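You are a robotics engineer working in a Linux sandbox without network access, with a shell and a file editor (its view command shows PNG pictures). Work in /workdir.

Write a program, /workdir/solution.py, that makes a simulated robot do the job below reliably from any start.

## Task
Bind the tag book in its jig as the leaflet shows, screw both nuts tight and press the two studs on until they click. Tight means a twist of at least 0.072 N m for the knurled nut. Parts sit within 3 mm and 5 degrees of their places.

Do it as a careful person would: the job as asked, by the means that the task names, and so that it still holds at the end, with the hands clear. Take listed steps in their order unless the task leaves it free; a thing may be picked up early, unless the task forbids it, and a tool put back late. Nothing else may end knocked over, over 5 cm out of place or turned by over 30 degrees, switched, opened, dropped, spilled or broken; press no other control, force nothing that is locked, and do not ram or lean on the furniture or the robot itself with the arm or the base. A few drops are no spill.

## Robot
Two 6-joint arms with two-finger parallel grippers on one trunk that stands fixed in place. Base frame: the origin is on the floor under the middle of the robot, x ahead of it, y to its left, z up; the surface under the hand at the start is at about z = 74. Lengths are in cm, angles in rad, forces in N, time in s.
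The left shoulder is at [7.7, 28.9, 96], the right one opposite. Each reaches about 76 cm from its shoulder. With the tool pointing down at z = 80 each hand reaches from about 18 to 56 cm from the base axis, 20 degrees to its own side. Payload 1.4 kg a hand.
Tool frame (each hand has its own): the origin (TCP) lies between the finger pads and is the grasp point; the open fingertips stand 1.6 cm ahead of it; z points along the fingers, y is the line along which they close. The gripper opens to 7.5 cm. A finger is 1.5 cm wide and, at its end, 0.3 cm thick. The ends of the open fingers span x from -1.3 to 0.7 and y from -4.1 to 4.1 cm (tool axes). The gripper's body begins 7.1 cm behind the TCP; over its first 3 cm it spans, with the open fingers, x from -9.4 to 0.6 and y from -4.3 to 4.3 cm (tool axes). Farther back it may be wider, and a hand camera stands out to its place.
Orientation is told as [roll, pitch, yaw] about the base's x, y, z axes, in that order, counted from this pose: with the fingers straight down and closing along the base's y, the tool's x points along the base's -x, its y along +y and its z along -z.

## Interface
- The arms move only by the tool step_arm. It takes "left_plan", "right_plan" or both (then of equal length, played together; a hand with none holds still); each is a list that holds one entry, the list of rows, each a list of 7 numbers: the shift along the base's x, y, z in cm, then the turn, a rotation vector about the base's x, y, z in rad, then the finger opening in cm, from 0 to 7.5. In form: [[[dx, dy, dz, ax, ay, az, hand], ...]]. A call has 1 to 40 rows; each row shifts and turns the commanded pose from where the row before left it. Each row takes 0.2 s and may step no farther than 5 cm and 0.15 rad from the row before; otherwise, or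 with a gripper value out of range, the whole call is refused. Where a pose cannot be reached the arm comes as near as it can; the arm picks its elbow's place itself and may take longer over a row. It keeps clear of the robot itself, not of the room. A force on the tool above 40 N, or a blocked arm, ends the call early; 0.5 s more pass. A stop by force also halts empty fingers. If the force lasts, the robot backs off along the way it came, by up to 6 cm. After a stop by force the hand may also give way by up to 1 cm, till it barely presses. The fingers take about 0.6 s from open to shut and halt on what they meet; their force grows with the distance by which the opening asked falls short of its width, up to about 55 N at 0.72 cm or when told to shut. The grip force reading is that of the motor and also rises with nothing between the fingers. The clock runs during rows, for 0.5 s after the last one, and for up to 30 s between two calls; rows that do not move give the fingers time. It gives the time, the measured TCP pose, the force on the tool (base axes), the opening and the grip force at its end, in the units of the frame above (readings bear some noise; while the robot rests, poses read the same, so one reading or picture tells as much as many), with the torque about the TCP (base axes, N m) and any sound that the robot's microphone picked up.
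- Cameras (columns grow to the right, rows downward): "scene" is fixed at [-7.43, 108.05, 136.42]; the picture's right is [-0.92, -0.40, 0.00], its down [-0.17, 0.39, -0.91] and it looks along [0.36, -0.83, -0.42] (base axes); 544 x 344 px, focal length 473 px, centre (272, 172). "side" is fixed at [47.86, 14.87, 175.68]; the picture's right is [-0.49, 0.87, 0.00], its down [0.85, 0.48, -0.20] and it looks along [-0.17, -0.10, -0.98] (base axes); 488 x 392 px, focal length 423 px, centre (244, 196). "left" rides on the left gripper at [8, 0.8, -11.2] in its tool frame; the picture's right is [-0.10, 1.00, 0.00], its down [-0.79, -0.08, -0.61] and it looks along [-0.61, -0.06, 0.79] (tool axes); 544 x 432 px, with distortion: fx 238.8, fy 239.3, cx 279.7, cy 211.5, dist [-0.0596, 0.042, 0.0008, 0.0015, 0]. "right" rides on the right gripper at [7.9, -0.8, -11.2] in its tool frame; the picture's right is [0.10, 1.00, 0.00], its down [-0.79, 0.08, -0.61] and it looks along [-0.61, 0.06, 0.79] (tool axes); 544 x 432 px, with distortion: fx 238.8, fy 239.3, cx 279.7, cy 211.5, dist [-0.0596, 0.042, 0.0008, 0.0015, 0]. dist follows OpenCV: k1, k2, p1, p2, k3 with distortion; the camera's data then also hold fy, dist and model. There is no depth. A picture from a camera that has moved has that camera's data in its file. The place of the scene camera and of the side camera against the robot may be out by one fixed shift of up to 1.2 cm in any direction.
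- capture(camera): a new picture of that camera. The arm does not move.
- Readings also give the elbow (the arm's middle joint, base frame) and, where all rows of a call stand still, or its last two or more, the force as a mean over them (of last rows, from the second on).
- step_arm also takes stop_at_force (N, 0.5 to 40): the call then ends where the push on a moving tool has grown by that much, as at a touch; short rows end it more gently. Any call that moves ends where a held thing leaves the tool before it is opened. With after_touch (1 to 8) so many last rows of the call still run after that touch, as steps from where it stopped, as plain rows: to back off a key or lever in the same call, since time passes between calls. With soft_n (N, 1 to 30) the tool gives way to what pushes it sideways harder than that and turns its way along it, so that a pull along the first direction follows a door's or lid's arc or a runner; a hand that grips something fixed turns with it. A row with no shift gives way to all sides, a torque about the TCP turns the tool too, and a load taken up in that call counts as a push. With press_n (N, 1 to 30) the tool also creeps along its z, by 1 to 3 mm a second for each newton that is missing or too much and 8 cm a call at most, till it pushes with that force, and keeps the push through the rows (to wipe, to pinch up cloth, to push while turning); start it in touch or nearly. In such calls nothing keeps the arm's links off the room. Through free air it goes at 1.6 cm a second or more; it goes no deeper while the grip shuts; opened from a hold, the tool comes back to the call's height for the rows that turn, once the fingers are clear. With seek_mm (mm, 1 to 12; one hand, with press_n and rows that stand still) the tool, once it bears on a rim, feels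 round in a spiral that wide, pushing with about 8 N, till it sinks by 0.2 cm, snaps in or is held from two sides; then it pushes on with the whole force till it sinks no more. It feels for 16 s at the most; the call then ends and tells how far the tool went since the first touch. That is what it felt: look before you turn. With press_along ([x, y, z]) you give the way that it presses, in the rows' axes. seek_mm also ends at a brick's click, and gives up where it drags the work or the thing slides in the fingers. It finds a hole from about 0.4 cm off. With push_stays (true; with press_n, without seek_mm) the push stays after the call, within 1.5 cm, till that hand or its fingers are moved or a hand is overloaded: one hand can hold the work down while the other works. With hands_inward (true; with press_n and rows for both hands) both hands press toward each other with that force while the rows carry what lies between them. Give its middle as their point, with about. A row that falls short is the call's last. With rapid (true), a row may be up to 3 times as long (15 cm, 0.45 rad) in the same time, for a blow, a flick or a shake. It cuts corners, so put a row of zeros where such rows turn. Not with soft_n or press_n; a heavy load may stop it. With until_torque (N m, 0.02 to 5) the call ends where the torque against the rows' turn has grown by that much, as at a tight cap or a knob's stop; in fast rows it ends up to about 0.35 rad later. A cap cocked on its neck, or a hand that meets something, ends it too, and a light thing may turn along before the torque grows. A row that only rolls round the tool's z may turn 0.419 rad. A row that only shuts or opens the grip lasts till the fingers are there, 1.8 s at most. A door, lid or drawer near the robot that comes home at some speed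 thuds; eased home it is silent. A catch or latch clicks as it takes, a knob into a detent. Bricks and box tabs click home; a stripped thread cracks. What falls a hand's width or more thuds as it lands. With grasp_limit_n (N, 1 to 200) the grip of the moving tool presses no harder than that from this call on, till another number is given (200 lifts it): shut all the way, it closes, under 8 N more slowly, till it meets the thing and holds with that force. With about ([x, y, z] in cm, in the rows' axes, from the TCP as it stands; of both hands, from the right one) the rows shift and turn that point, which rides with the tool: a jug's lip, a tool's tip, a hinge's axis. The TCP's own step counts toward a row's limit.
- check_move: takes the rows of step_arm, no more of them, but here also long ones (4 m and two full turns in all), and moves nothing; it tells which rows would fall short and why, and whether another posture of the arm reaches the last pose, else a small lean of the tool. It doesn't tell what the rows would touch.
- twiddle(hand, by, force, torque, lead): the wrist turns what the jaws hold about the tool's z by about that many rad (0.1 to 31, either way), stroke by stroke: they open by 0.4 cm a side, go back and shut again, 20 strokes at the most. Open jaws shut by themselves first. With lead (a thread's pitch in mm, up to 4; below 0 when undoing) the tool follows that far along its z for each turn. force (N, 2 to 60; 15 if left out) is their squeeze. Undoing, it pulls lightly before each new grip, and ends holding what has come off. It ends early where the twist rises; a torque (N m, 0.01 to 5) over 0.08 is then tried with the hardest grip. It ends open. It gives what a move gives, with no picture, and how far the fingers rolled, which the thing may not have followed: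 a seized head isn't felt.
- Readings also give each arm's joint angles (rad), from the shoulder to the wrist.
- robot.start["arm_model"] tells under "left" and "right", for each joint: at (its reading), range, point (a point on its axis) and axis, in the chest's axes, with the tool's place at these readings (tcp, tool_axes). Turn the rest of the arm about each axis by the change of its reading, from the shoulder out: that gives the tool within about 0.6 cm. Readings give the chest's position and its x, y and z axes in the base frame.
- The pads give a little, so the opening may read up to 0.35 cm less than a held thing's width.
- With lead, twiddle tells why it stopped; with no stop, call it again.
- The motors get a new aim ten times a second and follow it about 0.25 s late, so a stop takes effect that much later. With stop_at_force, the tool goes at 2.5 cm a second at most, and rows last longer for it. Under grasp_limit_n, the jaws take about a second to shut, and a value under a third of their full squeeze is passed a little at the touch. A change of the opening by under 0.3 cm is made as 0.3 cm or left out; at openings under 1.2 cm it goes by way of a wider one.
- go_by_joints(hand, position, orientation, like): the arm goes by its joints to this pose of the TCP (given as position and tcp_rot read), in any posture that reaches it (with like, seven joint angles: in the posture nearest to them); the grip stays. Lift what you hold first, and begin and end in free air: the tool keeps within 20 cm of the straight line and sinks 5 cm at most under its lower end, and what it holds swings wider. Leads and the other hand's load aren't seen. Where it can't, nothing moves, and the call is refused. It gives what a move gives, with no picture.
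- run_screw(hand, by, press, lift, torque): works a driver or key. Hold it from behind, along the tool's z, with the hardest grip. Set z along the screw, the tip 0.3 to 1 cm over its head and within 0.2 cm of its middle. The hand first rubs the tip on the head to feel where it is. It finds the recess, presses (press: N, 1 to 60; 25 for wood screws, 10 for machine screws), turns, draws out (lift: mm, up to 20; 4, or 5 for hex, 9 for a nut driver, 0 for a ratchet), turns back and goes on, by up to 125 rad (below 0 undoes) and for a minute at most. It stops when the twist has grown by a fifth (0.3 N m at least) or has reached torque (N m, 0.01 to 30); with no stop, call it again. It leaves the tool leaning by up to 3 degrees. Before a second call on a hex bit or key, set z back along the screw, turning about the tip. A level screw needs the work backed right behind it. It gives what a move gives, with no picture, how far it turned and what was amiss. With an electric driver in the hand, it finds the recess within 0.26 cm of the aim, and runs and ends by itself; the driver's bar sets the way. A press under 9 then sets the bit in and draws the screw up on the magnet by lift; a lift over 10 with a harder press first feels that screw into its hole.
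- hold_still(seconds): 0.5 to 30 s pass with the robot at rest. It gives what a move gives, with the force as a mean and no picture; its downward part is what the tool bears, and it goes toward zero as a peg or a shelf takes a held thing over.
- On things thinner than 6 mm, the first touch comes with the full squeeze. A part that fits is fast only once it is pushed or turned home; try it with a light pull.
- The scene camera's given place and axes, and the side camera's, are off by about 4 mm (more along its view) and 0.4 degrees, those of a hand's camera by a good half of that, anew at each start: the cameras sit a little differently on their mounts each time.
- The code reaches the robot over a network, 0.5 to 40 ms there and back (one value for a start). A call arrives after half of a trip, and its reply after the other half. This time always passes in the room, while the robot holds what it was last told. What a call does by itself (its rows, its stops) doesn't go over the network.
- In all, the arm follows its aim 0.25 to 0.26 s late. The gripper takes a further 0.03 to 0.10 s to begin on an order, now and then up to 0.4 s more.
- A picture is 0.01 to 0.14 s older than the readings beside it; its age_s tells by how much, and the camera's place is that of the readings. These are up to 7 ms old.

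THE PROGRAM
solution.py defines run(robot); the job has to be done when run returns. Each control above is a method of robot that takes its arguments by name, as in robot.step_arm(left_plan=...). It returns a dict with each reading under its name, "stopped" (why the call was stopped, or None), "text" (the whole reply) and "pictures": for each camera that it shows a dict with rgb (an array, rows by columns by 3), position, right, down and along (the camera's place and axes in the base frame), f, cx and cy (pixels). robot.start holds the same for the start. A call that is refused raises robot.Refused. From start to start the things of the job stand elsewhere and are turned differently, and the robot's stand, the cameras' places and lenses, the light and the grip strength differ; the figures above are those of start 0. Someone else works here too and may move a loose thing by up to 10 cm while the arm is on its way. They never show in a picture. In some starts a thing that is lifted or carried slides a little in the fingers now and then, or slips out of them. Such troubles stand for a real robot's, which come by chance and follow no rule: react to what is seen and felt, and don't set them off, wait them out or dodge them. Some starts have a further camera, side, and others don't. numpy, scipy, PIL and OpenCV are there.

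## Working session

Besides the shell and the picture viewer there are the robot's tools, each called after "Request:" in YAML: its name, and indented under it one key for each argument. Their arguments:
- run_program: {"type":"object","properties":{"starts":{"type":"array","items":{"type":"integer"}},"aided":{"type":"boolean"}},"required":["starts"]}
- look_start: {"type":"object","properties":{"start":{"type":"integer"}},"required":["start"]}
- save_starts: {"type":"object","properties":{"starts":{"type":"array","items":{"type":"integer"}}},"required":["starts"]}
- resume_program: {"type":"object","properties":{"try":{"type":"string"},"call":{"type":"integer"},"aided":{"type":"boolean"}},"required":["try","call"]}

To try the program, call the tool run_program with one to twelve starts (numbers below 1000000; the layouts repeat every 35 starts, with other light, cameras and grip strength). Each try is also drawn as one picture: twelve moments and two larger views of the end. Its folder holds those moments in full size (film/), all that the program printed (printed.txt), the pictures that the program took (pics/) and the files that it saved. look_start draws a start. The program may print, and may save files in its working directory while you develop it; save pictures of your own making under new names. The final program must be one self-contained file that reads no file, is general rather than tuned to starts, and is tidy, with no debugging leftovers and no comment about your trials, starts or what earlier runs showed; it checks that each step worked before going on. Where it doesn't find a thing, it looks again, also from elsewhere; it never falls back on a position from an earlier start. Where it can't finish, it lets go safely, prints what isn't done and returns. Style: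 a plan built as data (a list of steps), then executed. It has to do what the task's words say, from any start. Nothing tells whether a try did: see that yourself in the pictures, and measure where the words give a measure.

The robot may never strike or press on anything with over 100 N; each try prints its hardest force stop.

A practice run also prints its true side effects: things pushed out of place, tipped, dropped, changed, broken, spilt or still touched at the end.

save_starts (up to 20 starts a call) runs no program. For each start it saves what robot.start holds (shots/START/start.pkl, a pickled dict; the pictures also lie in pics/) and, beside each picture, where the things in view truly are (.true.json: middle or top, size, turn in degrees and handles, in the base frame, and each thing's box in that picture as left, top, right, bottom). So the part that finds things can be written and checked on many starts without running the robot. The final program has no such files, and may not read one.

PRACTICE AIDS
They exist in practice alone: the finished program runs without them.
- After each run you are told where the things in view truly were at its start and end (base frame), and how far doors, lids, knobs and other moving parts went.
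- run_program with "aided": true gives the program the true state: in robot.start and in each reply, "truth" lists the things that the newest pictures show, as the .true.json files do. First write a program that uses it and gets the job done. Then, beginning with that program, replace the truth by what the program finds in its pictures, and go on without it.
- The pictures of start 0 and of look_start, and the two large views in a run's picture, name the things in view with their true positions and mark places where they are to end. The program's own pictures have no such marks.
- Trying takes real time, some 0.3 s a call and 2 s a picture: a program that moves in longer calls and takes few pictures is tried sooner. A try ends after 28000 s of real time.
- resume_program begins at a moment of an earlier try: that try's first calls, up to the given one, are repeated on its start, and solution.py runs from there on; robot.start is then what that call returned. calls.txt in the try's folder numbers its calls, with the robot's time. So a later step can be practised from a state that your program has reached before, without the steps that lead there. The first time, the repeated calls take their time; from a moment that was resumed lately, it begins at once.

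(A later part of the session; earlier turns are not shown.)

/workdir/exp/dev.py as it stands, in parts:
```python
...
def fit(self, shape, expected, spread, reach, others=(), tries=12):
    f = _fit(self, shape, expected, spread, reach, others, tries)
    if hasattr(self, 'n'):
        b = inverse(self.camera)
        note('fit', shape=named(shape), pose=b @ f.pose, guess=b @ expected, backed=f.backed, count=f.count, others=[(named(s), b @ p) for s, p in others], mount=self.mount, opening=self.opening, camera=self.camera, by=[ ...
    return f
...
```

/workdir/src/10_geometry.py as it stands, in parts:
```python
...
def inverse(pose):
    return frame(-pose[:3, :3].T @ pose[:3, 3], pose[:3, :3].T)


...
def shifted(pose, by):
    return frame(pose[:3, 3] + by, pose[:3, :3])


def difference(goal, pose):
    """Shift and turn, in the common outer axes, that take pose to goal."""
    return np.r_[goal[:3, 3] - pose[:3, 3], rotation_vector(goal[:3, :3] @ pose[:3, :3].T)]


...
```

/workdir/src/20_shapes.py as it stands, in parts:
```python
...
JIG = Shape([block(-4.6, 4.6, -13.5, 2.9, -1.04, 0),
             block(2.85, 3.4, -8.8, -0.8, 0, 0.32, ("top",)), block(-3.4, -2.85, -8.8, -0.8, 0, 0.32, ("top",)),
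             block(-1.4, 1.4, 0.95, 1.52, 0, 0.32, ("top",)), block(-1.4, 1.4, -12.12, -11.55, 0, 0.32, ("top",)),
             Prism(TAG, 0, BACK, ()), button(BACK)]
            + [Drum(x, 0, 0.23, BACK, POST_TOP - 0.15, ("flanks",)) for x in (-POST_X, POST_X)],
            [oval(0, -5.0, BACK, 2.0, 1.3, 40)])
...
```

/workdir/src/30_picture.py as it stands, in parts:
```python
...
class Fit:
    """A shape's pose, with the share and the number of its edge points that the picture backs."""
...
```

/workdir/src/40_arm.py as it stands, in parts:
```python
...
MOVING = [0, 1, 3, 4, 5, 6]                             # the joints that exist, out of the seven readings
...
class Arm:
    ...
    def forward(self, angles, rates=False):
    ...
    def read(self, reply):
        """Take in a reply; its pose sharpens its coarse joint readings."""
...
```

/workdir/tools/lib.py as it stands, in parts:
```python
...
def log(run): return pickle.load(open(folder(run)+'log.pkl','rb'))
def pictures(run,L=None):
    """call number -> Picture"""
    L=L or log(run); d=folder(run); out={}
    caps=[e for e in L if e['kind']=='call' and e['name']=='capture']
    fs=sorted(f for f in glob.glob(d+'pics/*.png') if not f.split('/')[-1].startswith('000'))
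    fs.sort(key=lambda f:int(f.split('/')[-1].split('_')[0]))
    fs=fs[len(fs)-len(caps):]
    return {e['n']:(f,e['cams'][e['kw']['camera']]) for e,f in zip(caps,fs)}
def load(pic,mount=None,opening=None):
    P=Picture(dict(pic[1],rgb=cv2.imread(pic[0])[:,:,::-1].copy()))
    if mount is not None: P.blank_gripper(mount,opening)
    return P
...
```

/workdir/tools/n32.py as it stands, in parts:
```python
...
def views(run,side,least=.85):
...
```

View /workdir/v/a.png

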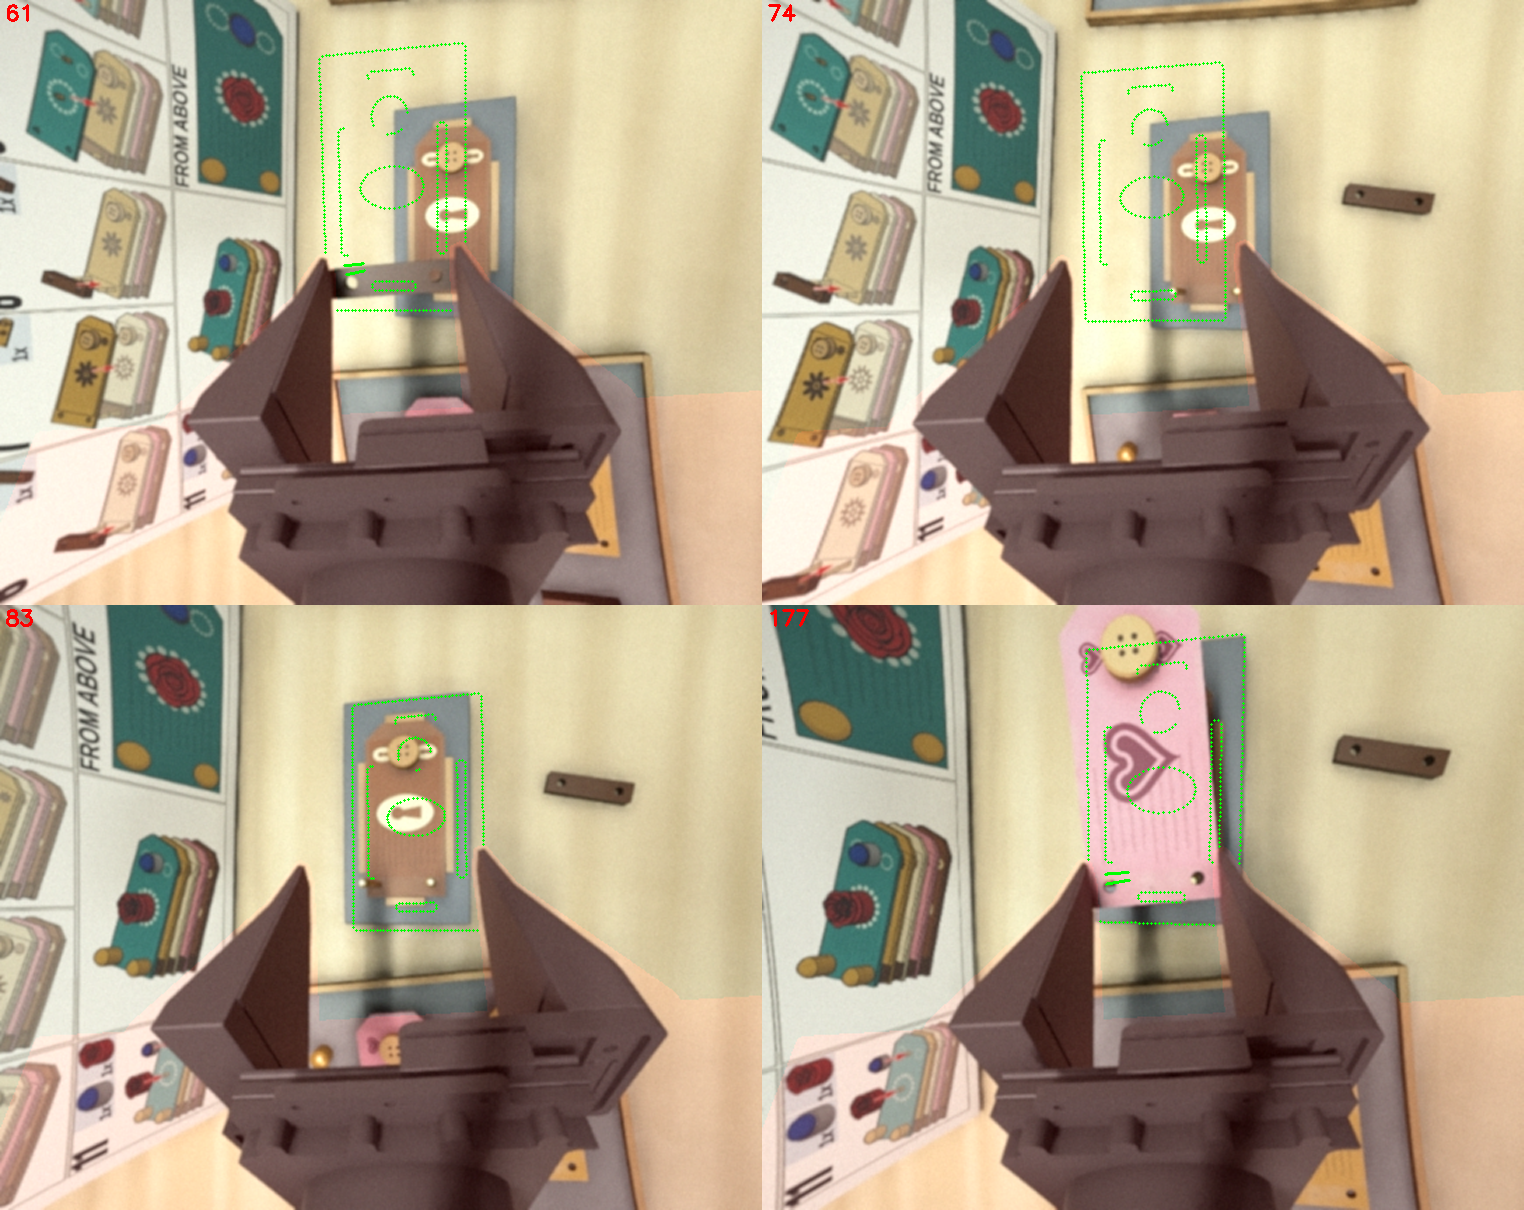

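```bash
cd /workdir/tools; cat > n34.py <<'E'
from n32 import *
np.set_printoptions(precision=1)
def allviews(run,side,redo=()):
    h,V,J=views(run,side); L=log(run); pics=pictures(run,L)
    st=L[0]['r']; h.links=np.array(st[side+'_joint angles'])[MOVING]
    for e in L:
        if e['kind']=='call' and e['name']=='step_arm' and side+'_plan' in e['kw']: h.read(e['r'])
        if e['kind']=='look' and e['side']==side and e['n'] in redo:
            P=load(pics[e['n']],e['mount'],e['opening']); P.camera=e['camera']; P.table_tint=e['tint']; best=Fit(None)
            for dx in (-5,-3,-1,1):
              for dz in (-4,-2,0):
                f=P.fit(JIG,shifted(J,[1+dx,1,dz]),[2,2,2,.1,.1,.1],24,tries=8); best=max(best,f,key=lambda f:f.backed)
            V[e['n']]=(h.links.copy(),inverse(P.camera)@best.pose,'redo%.2f'%best.backed)
    return h,dict(sorted(V.items())),J
def ik(h,T,q):
    return least_squares(lambda a:np.r_[difference(T,h.forward(a))*[1,1,1,30,30,30],(a-q)*.01],q+[0,0,.05,0,0,0]).x
if __name__=='__main__':
  h,V,J=allviews(sys.argv[1],sys.argv[2],list(map(int,sys.argv[3:])))
  for n,(q,p,by) in V.items():
    T=J@inverse(p)@inverse(h.mount); a=ik(h,T,q)
    print(n,by[:8].ljust(8),' '.join('%5.2f'%v for v in q),'|',' '.join('%5.0f'%v for v in (a-q)*1e3),'|',' '.join('%5.1f'%v for v in difference(T,h.forward(q))*[1,1,1,57.3,57.3,57.3]),'| %.2f'%np.linalg.norm(difference(T,h.forward(a))))
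E
python3 n34.py 037:204 left 61 74 96 109 175 177 179 181 217 231 251 265; python3 n34.py 037:190 left | head -12;  python3 n34.py 035:145 left | head -12
```

```text
16 spot_jig  0.67  0.55  1.00  1.44  1.70  0.66 |    37  -124   193  -184     2     1 |  -0.7  -1.3   0.1  -4.1  -5.2  -2.0 | 0.00
20 calibrat  0.52  0.98  0.81  1.04  1.46 -0.20 |    32  -164   296  -246    19    -3 |  -0.8  -1.1   0.6  -2.5  -6.2  -1.6 | 0.00
22 calibrat  0.44  1.04  0.70  1.23  1.13 -0.94 |    27  -209   389  -301    15    -0 |  -1.0  -0.8   0.2  -2.3  -6.6  -1.4 | 0.00
61 redo0.93  0.30  1.27  0.57  1.14  1.09  2.02 |    12  -283   426  -402    -1    -9 |   0.9  -1.0   5.1  -4.5 -14.4  -1.2 | 0.00
74 redo0.96  0.28  1.29  0.58  1.11  1.00  2.02 |    14  -274   411  -386     8   -11 |   0.7  -1.0   4.9  -3.6 -14.2  -1.2 | 0.00
77 spot_jig  0.66  0.48  1.11  1.48  1.70  0.68 |    42   -94   133  -148     3    13 |  -0.5  -1.6   0.0  -3.9  -4.9  -1.7 | 0.00
83 inspect   0.28  1.24  0.60  1.08  1.00  2.02 |    14  -264   522  -381     6   -12 |  -2.2  -0.1   0.6  -1.6  -7.2  -1.3 | 0.00
96 redo0.94  0.30  1.26  0.59  1.08  1.08  2.03 |    15  -254   399  -361     6   -12 |   0.3  -0.9   4.1  -3.3 -12.3  -1.3 | 0.00
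109 redo0.97  0.28  1.30  0.56  1.09  1.00  2.02 |    10  -278   412  -396     0    -7 |   0.9  -0.9   5.4  -4.2 -14.7  -0.9 | 0.00
112 spot_jig  0.66  0.47  1.11  1.48  1.69  0.68 |    37  -105   152  -161    -1     6 |  -0.5  -1.4  -0.1  -4.2  -5.0  -1.8 | 0.00
118 inspect   0.28  1.25  0.56  1.09  1.00  2.02 |    12  -274   522  -393     2   -11 |  -1.7  -0.2   1.4  -2.2  -8.4  -1.2 | 0.00
119 inspect   0.28  1.25  0.56  1.09  1.00  2.02 |    14  -279   563  -402     6   -11 |  -2.5  -0.0   0.3  -1.6  -6.9  -1.2 | 0.00
124 inspect   0.28  1.27  0.55  1.10  1.00  2.02 |    16  -300   597  -423    10   -10 |  -2.6  -0.0   0.5  -1.5  -7.4  -1.2 | 0.00
134 inspect   0.28  1.26  0.57  1.03  1.00  2.02 |    14  -271   538  -386     5   -13 |  -2.3  -0.1   0.7  -1.6  -7.1  -1.3 | 0.00
135 inspect   0.28  1.26  0.57  1.03  1.00  2.02 |    13  -268   533  -382     3   -13 |  -2.3  -0.1   0.7  -1.7  -6.9  -1.3 | 0.00
140 inspect   0.28  1.30  0.51  1.06  1.00  2.03 |    13  -310   625  -432     1   -11 |  -2.8   0.1   0.6  -1.8  -6.8  -1.2 | 0.00
141 inspect   0.28  1.30  0.51  1.06  1.00  2.03 |    13  -310   624  -430     2   -11 |  -2.8   0.1   0.6  -1.7  -6.8  -1.2 | 0.00
175 redo0.29  0.30  1.25  0.59  1.09  1.08  2.03 |   -12   -63    11    60   -30   -15 |  -0.6   0.5   3.1  -1.4   0.5  -0.4 | 0.00
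177 redo0.40  0.30  1.29  0.60  1.03  1.09  2.02 |    12  -284   583  -444    -0    -7 |  -2.3  -0.0   0.6  -2.5  -8.1  -1.1 | 0.00
179 redo0.39  0.30  1.28  0.62  1.01  1.08  2.02 |    24  -294   577  -437    32   -12 |  -2.4  -0.2   1.0  -1.0  -9.3  -1.4 | 0.00
181 redo0.41  0.30  1.28  0.63  1.01  1.08  2.03 |    -4  -239   408  -265   -57    -0 |  -1.7   0.0   2.9  -4.6  -4.3  -0.7 | 0.00
217 redo0.78  0.30  1.24  0.59  1.04  1.06  2.02 |    24  -278   445  -381    25   -27 |  -0.5  -1.1   4.0  -2.2 -12.9  -2.1 | 0.00
231 redo0.81  0.66  0.48  1.09  1.49  1.69  0.68 |    55  -104   240  -263    38    12 |   0.0  -1.9  -2.2  -3.1  -7.0  -2.1 | 0.00
251 redo0.78  0.30  1.25  0.58  1.07  1.07  2.03 |    20  -265   422  -364    16   -26 |  -0.2  -1.0   3.9  -2.6 -12.4  -2.1 | 0.00
265 redo0.80  0.66  0.48  1.10  1.50  1.69  0.67 |    50  -116   279  -302    39     3 |   0.2  -1.8  -2.8  -3.4  -7.6  -2.4 | 0.00
36 spot_jig  0.89  0.48  1.08  1.45  1.73  0.88 |    47   -65    84   -90    30    42 |  -0.9  -1.2   0.4  -2.8  -3.8  -0.1 | 0.00
38 calibrat  0.44  0.91  0.91  1.09  1.68  0.41 |    19  -112   187  -151    20    15 |  -0.4  -0.5   0.5  -1.1  -4.4   0.0 | 0.00
40 calibrat  0.40  0.76  1.23  0.83  1.39 -0.34 |    18   -93   146  -136    21    14 |  -0.4  -0.4   0.7  -1.1  -4.6   0.1 | 0.00
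42 calibrat  0.31  0.83  1.10  1.07  1.07 -1.12 |    13  -100   160  -145    18    13 |  -0.3  -0.3   0.5  -0.5  -4.5   0.1 | 0.00
116 line_up   0.34  1.05  0.75  1.30  1.23 -1.20 |    14  -141   253  -194    16    13 |  -0.4  -0.3   0.3  -0.7  -4.5   0.0 | 0.00
118 line_up   0.34  1.06  0.81  1.23  1.24 -1.21 |    15  -127   224  -179    17    16 |  -0.3  -0.4   0.4  -0.7  -4.5   0.1 | 0.00
134 inspect   0.34  1.05  0.75  1.29  1.24 -1.21 |    15  -133   236  -181    17    13 |  -0.4  -0.3   0.3  -0.6  -4.3  -0.0 | 0.00
147 line_up   0.33  1.05  0.75  1.30  1.22 -1.20 |    18  -113   197  -154    23    13 |  -0.2  -0.5   0.4  -0.1  -4.0  -0.2 | 0.00
149 line_up   0.33  1.03  0.87  1.19  1.22 -1.21 |    19   -92   157  -130    27    14 |  -0.2  -0.5   0.4   0.2  -3.8  -0.2 | 0.00
161 inspect   0.33  1.03  0.79  1.28  1.21 -1.21 |    13  -121   212  -166    15    12 |  -0.3  -0.3   0.3  -0.6  -4.1  -0.0 | 0.00
196 line_up   0.33  1.04  0.77  1.29  1.22 -1.22 |    12  -124   220  -170    14    11 |  -0.3  -0.3   0.3  -0.6  -4.1  -0.0 | 0.00
198 line_up   0.33  1.05  0.82  1.23  1.22 -1.22 |    13  -111   193  -156    15    11 |  -0.2  -0.3   0.4  -0.6  -4.1  -0.1 | 0.00
18 spot_jig  0.68  0.55  0.98  1.44  1.70  0.66 |   -22    87  -127   120    19   -80 |   0.5   1.5  -0.3   4.6   3.1  -3.1 | 0.00
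20 calibrat  0.63  0.68  1.27  0.82  1.75  0.61 |   -14    77  -123   130    21   -74 |   0.3   1.4  -0.5   5.2   3.1  -2.8 | 0.00
22 calibrat  0.59  0.52  1.60  0.51  1.47 -0.12 |   -15    68   -94   113    23   -72 |   0.5   1.3  -1.0   5.1   2.2  -2.3 | 0.00
112 inspect   0.50  0.67  1.41  0.78  1.23 -0.98 |   -15    91  -145   153    22   -73 |   0.6   1.1  -0.6   3.9   2.8  -2.7 | 0.00
124 line_up   0.50  0.68  1.40  0.79  1.22 -1.00 |   -17    88  -147   154    16   -73 |   0.7   1.0  -0.4   3.5   2.7  -2.7 | 0.00
126 line_up   0.50  0.69  1.46  0.71  1.22 -0.99 |   -15    84  -146   158    19   -73 |   0.7   1.0  -0.4   3.7   2.7  -2.8 | 0.00
145 inspect   0.50  0.67  1.41  0.79  1.22 -0.99 |   -14    94  -150   156    20   -73 |   0.7   1.0  -0.6   3.8   2.9  -2.7 | 0.00
180 line_up   0.51  0.69  1.37  0.82  1.25 -0.99 |   -18    90  -149   155    13   -76 |   0.6   1.0  -0.4   3.4   2.9  -2.9 | 0.00
197 inspect   0.51  0.70  1.37  0.83  1.25 -0.99 |   -18    93  -149   155    16   -75 |   0.7   1.1  -0.6   3.6   3.0  -2.8 | 0.00
211 line_up   0.50  0.67  1.41  0.78  1.23 -0.99 |   -18    92  -152   160    14   -75 |   0.7   1.1  -0.5   3.5   3.0  -2.8 | 0.00
213 line_up   0.50  0.69  1.46  0.71  1.22 -0.98 |   -14    87  -150   163    19   -74 |   0.6   1.0  -0.4   3.7   2.9  -2.8 | 0.00
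225 inspect   0.49  0.67  1.42  0.77  1.21 -0.99 |   -15    88  -139   147    18   -73 |   0.6   1.0  -0.6   3.6   2.7  -2.7 | 0.00
```

```bash
cd /workdir && wc -l src/*.py && cat src/00_head.py src/10_geometry.py src/20_shapes.py src/25_kinds.py
```

```text
    8 src/00_head.py
   77 src/10_geometry.py
  172 src/20_shapes.py
   72 src/25_kinds.py
  236 src/30_picture.py
  241 src/40_arm.py
   40 src/45_grasps.py
  282 src/50_hand.py
  472 src/60_job.py
 1600 total
"""Bind the tag book."""
from functools import partial
from itertools import takewhile

import cv2
import numpy as np
from scipy.optimize import least_squares
from scipy.spatial.transform import Rotation


# ---------------------------------------------------------------- geometry

X, Y, Z = np.eye(3)
DOWN = np.diag([-1.0, 1.0, -1.0])       # tool axes with the fingers straight down


def rotation(vector):
    return cv2.Rodrigues(np.asarray(vector, float).reshape(3, 1))[0]


def rotation_vector(matrix):
    return Rotation.from_matrix(matrix).as_rotvec()


def frame(origin=(0, 0, 0), axes=np.eye(3)):
    pose = np.eye(4)
    pose[:3, :3], pose[:3, 3] = axes, origin
    return pose


def upright(origin, yaw=0.0):
    return frame(origin, rotation(yaw * Z))


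def inverse(pose):
    return frame(-pose[:3, :3].T @ pose[:3, 3], pose[:3, :3].T)


def carry(pose, points):
    return np.asarray(points, float) @ pose[:3, :3].T + pose[:3, 3]


def nudge(twist):
    """The small motion for a twist (shift, then rotation vector)."""
    return frame(twist[:3], rotation(twist[3:]))


def twist_of(pose):
    return np.r_[pose[:3, 3], rotation_vector(pose[:3, :3])]


def shifted(pose, by):
    return frame(pose[:3, 3] + by, pose[:3, :3])


def difference(goal, pose):
    """Shift and turn, in the common outer axes, that take pose to goal."""
    return np.r_[goal[:3, 3] - pose[:3, 3], rotation_vector(goal[:3, :3] @ pose[:3, :3].T)]


def between(first, second, share):
    step = share * difference(second, first)
    return frame(first[:3, 3] + step[:3], rotation(step[3:]) @ first[:3, :3])


def yaw_of(pose):
    return np.arctan2(pose[1, 0] - pose[0, 1], pose[0, 0] + pose[1, 1])


def lean_of(pose):
    return np.arccos(np.clip(pose[2, 2], -1, 1))


def levelled(pose):
    """A pose set upright, unless it clearly leans."""
    return pose if lean_of(pose) > 0.08 else upright(pose[:3, 3], yaw_of(pose))


def unit(vectors):
    return vectors / (np.linalg.norm(vectors, axis=-1, keepdims=True) + 1e-12)


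def attitude(yaw, tilt):
    """Tool axes: tilted about the closing line (positive raises the camera), then turned about the vertical."""
    return rotation(yaw * Z) @ rotation(tilt * Y) @ DOWN


# ---------------------------------------------------------------- shapes
# An edge is sampled as rows of (point, direction).

def line(start, end, spacing=0.25):
    start, end = np.array(start, float), np.array(end, float)
    length = np.linalg.norm(end - start)
    margin = min(0.2, length / 3) / length
    shares = np.linspace(margin, 1 - margin, max(2, int(length / spacing)))[:, None]
    return np.hstack([start + shares * (end - start), 0 * shares + unit(end - start)])


def oval(x, y, z, half_x, half_y=None, count=24):
    half_y = half_y or half_x
    angle = (np.arange(count) + 0.5) * 2 * np.pi / count
    along = unit(np.c_[-half_x * np.sin(angle), half_y * np.cos(angle), 0 * angle])
    return np.c_[x + half_x * np.cos(angle), y + half_y * np.sin(angle), z + 0 * angle, along]


class Prism:
    """An upright convex solid; its corners run anticlockwise."""

    def __init__(self, corners, foot, top, show=("top", "foot")):
        self.corners, self.foot, self.top, self.show = np.array(corners, float), foot, top, show
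        ahead = np.roll(self.corners, -1, axis=0)
        outward = unit((ahead - self.corners)[:, ::-1] * [1, -1])
        self.normals = np.vstack([np.c_[outward, np.zeros(len(outward))], Z, -Z])
        self.levels = np.r_[(outward * self.corners).sum(1), top, -foot]
        sides = [line([*a, top], [*b, top]) for a, b in zip(self.corners, ahead) if show]
        self.rim = np.vstack(sides) if sides else np.zeros((0, 6))

    def hides(self, points, eye, margin):
        """Which points the solid, grown by margin, hides from the eye."""
        room = self.levels + margin - self.normals @ eye
        rate = (points - eye) @ self.normals.T
        with np.errstate(divide="ignore", invalid="ignore"):
            share = room / rate
        enter = np.where(rate < 0, share, 0).max(1)
        leave = np.where(rate >= 0, share, 1).min(1)
        return enter < np.minimum(leave, 1)

    def edges(self, eye, focal):
        """The edges that face the eye and stand apart from each other in its picture."""
        sight = eye - self.rim[:, :3]
        distance = np.linalg.norm(sight, axis=1)
        outward = np.cross(self.rim[:, 3:], Z)
        side_px = (self.top - self.foot) * focal * (sight * outward).sum(1) / distance ** 2
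        found = [self.rim[(side_px < 0.4) | (side_px > 2.5)]] if "top" in self.show else []
        if "foot" in self.show:
            found.append(self.rim[side_px > 2.5] - [0, 0, self.top - self.foot, 0, 0, 0])
        return found


class Drum(Prism):
    """An upright cylinder; its brim is the near half of its top edge."""

    def __init__(self, x, y, radius, foot, top, show=("top", "foot", "flanks")):
        super().__init__(oval(x, y, 0, radius, count=16)[:, :2], foot, top, ())
        self.middle, self.radius, self.show = np.array([x, y]), radius, show
        self.rim = oval(x, y, top, radius, count=32)

    def edges(self, eye, focal):
        found = super().edges(eye, focal)
        towards = eye[:2] - self.middle
        if "brim" in self.show:
            found.append(self.rim[(self.rim[:, :2] - self.middle) @ towards > 0])
        away = np.linalg.norm(towards)
        if "flanks" in self.show and away > 0.25 * abs(eye[2] - self.top) + self.radius:
            for angle in np.arctan2(towards[1], towards[0]) + np.arccos(self.radius / away) * np.array([1, -1]):
                x, y = self.middle + self.radius * np.array([np.cos(angle), np.sin(angle)])
                found.append(line([x, y, self.foot], [x, y, self.top], 0.15))
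        return found


class Dome:
    """The cap of a ball on the upright axis."""

    def __init__(self, radius, foot, top):
        self.foot, self.ball = foot, (radius ** 2 + (top - foot) ** 2) / (2 * (top - foot))
        self.middle, self.rim = (top - self.ball) * Z, oval(0, 0, foot, radius, count=32)

    def hides(self, points, eye, margin):
        sight = unit(eye - points)
        along = np.maximum(0, ((self.middle - points) * sight).sum(1))
        nearest = points + along[:, None] * sight
        return (np.linalg.norm(nearest - self.middle, axis=1) < self.ball + margin / 6) & (nearest[:, 2] > self.foot)

    def edges(self, eye, focal):
        sight, share = unit(eye - self.middle), self.ball / np.linalg.norm(eye - self.middle)
        across = unit(np.cross(Z, sight))
        axes = np.array([across, np.cross(sight, across), sight])
        ring = oval(0, 0, share * self.ball, self.ball * np.sqrt(1 - share ** 2), count=40)
        ring = np.hstack([self.middle + ring[:, :3] @ axes, ring[:, 3:] @ axes])
        return [self.rim, ring[ring[:, 2] > self.foot]]


def block(x0, x1, y0, y1, foot, top, show=("top", "foot")):
    return Prism([(x0, y0), (x1, y0), (x1, y1), (x0, y1)], foot, top, show)


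class Shape:
    """Solids and flat marks that move as one."""

    def __init__(self, solids, marks=()):
        self.solids, self.marks = list(solids), list(marks)
        self.middle = solids[0].rim[:, :3].mean(0)

    def hides(self, points, eye, margin):
        return np.any([solid.hides(points, eye, margin) for solid in self.solids], axis=0)

    def edges(self, eye, focal):
        found = np.vstack([edge for solid in self.solids for edge in solid.edges(eye, focal)] + self.marks)
        return found[~self.hides(found[:, :3], eye, -0.03)]


# Frames: the jig's origin is on its plate midway between the posts; that of a page or bar is on its underside
# midway between the holes; y points from the tag's tip to its holes. Round parts have it in the middle of the foot.
TABLE, TRAY, PLATE = 74.0, 74.6, 75.4
POST_X, POST_TOP, THREAD = 1.9, 5.7, 0.9
BACK, SHEET, BAR, WIDTH, LENGTH = 0.4, 0.3, 0.8, 5.6, 12.4
MIDDLE_PIN, TIP_PIN, PIN_TOP = -5.0, -9.2, 0.9
TAG = [(-2.8, 0.9), (-2.8, -10.3), (-1.6, -11.5), (1.6, -11.5), (2.8, -10.3), (2.8, 0.9)]


def holes(z):
    return [oval(x, 0, z, 0.27, count=12) for x in (-POST_X, POST_X)]


def button(z):
    return Drum(0, -9.1, 1.1, z, z + 0.74, ("top",))


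JIG = Shape([block(-4.6, 4.6, -13.5, 2.9, -1.04, 0),
             block(2.85, 3.4, -8.8, -0.8, 0, 0.32, ("top",)), block(-3.4, -2.85, -8.8, -0.8, 0, 0.32, ("top",)),
             block(-1.4, 1.4, 0.95, 1.52, 0, 0.32, ("top",)), block(-1.4, 1.4, -12.12, -11.55, 0, 0.32, ("top",)),
             Prism(TAG, 0, BACK, ()), button(BACK)]
            + [Drum(x, 0, 0.23, BACK, POST_TOP - 0.15, ("flanks",)) for x in (-POST_X, POST_X)],
            [oval(0, -5.0, BACK, 2.0, 1.3, 40)])
PAGE = Shape([Prism(TAG, 0, SHEET), button(SHEET)], holes(SHEET))
COVER = Shape([Prism(TAG, 0, SHEET)] + [Drum(0, y, 0.24, SHEET, 0.8, ("flanks",)) for y in (MIDDLE_PIN, TIP_PIN)],
              holes(SHEET) + [oval(x, TIP_PIN, SHEET, 0.66, count=16) for x in (-1.5, 1.5)]
              + [oval(1.53 * np.cos(a), MIDDLE_PIN + 1.53 * np.sin(a), SHEET, 0.2, count=6)
                 for a in np.arange(16) * np.pi / 8])
SPACER = Shape([block(-2.8, 2.8, -0.7, 0.7, 0, BAR)], holes(BAR))
NUT = Shape([Drum(0, 0, 0.75, 0, 1.14, ("foot", "flanks")), Dome(0.75, 1.14, 1.53)])
ROSE = Shape([Drum(0, 0, 1.26, 0, 0.92, ("brim", "foot", "flanks"))])
JEWEL = Shape([Drum(0, 0, 0.9, 0, 0.81, ("foot", "flanks")), Dome(0.745, 0.81, 1.45)])

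# A finger's outline in the tool frame, y counted outward from its pad: down its back, over its tip, up its slant.
FINGER = np.array([(0.64, 1.80, -3.74), (0.65, 1.13, -2.17), (0.63, 0.74, -1.21), (0.62, 0.53, 0.08),
                   (0.63, 0.25, 1.53), (0.54, 0.02, 1.55), (-0.39, 0.01, 1.52), (-0.64, 0.01, 1.38),
                   (-1.68, 0.00, 0.16), (-2.59, 0.06, -0.83), (-4.12, 0.17, -2.53)])
FINGER_ROOT = np.array([(0.65, 3.0, -6.0), (0.65, 3.0, -7.3), (0.65, 0.0, -7.3), (-7.0, 0.0, -5.6)])
GRIPPER_BODY = np.array([(0.7, -9.0, -6.3), (0.7, 9.0, -6.3), (-9.0, 9.0, -7.0), (-9.0, -9.0, -7.0),
                         (-4.0, -9.0, -14.0), (-4.0, 9.0, -14.0)])


def finger_points(points, opening, side):
    return (points + [0, opening / 2, 0]) * [1, side, 1]


class Fingers:
    """The outline of both fingers as the hand's own camera sees it."""

    def __init__(self, opening):
        chains = [finger_points(FINGER, opening, side) for side in (-1, 1)]
        self.outline = np.vstack([line(a, b, 0.15) for chain in chains for a, b in zip(chain, chain[1:])])
        self.middle = np.zeros(3)

    def edges(self, eye, focal):
        return self.outline


# ---------------------------------------------------------------- kinds of thing

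CELL = 0.25                             # of the plan views in which things are looked for
SHADOW = np.array([0, 0, 0.7])          # how much lower a tint may be under the hand


def tints(rgb):
    """Redness, blueness and brightness, on scales that a change of light only shifts."""
    logs = np.log(np.maximum(rgb, 0) + 8.0)
    return np.stack([logs[..., 0] - logs[..., 1], logs[..., 2] - logs[..., 1], logs.mean(-1)], -1)


def edge_field(image):
    """Which way edges run in an image, as the two parts of the doubled angle, and how strong they are."""
    x, y = (np.atleast_3d(cv2.Sobel(image.astype(np.float32), -1, *order)) / 8 for order in ((1, 0), (0, 1)))
    return np.sum([x * x - y * y, 2 * x * y, x * x + y * y], axis=-1)


def disc(radius, y=0.0):
    return oval(0, y, 0, radius)[:, :2]


class Kind:
    """A kind of thing. Its face is an outline seen from above, less a gap. Its tint, counted from the table's,
    lies in three ranges. sure is the share of its edges that a picture must back."""

    def __init__(self, name, shape, ranges, height, width, outline=None, gap=None, sure=0.76):
        self.name, self.shape, self.height, self.width, self.sure = name, shape, height, width, sure
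        self.tint, self.leeway = np.mean(ranges, axis=1), np.ptp(ranges, axis=1) / 2
        self.round = outline is None
        self.outline, self.gap = disc(width / 2) if self.round else np.array(outline), gap
        self.middle = np.r_[(self.outline.min(0) + self.outline.max(0)) / 2, 0]
        self.radius = np.linalg.norm(self.outline - self.middle[:2], axis=1).max()
        cells = np.argwhere(self.stencil(0)[0])
        self.face = np.c_[(cells - cells.max(0) / 2 - cells.min(0) / 2) * CELL + self.middle[:2], [height] * len(cells)]

    def likeness(self, tint):
        """From 0 to 1, for the tints of single pixels."""
        return np.exp(-0.5 * (((tint - self.tint) / np.hypot(0.04, 0.65 * self.leeway)) ** 2).sum(-1))

    def stencil(self, yaw):
        """Weights for the cells of a plan view: on the face, in a band round it, and two for its rim's edge field."""
        half = int(self.radius / CELL) + 5
        whole, gap = np.zeros((2, 2 * half + 1, 2 * half + 1), np.float32)
        for corners, image in ((self.outline, whole), (self.gap, gap)):
            if corners is not None:
                cells = (corners - self.middle[:2]) @ rotation(yaw * Z)[:2, :2].T / CELL + half
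                cv2.fillPoly(image, [np.round(16 * cells[:, ::-1]).astype(np.int32)], 1, shift=4)
        narrow, wide = (cv2.getStructuringElement(cv2.MORPH_ELLIPSE, (size, size)) for size in (3, 9))
        face, band = cv2.erode(whole * (1 - gap), narrow), cv2.dilate(whole, wide) - cv2.dilate(whole, narrow)
        *rim, strength = edge_field(cv2.GaussianBlur(whole, (0, 0), 1))
        return face / face.sum(), band / band.sum(), rim / strength.sum()


def page(name, *ranges):
    return Kind(name, PAGE, ranges, SHEET, WIDTH, TAG, disc(1.1, -9.1), sure=0.8)


BINDING_JIG = Kind("jig", JIG, [(-0.24, -0.03), (0.1, 0.32), (-1.0, -0.1)], 0, 9.2, JIG.solids[0].corners,
                   np.array(TAG), sure=0.5)
SPACER_BAR = Kind("spacer bar", SPACER, [(-0.02, 0.34), (-0.17, 0.26), (-2.1, -0.3)], BAR, WIDTH,
                  SPACER.solids[0].corners, sure=0.7)
PINK_PAGE = page("pink page", (0.08, 0.34), (0.15, 0.32), (-0.7, 0.45))
CREAM_PAGE = page("cream page", (-0.16, 0.03), (-0.02, 0.12), (-0.6, 0.55))
GOLD_PAGE = page("gold page", (0.04, 0.2), (-0.5, -0.22), (-1.0, 0.3))
FRONT_COVER = Kind("front cover", COVER, [(-0.88, -0.45), (0.08, 0.28), (-1.3, 0.1)], SHEET, WIDTH, TAG, sure=0.6)
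KNURLED_NUT = Kind("nut", NUT, [(0.0, 0.24), (-0.65, -0.14), (-1.5, 0.25)], 1.14, 1.5, sure=0.7)
ROSE_STUD = Kind("rose stud", ROSE, [(0.45, 0.98), (0.04, 0.34), (-2.1, -0.5)], 0.92, 2.8, sure=0.45)
JEWEL_STUD = Kind("jewel stud", JEWEL, [(-0.45, -0.05), (0.35, 0.85), (-1.8, -0.05)], 1.1, 1.8, sure=0.45)
PARTS = [SPACER_BAR, PINK_PAGE, CREAM_PAGE, GOLD_PAGE, FRONT_COVER, KNURLED_NUT, ROSE_STUD, JEWEL_STUD]
```

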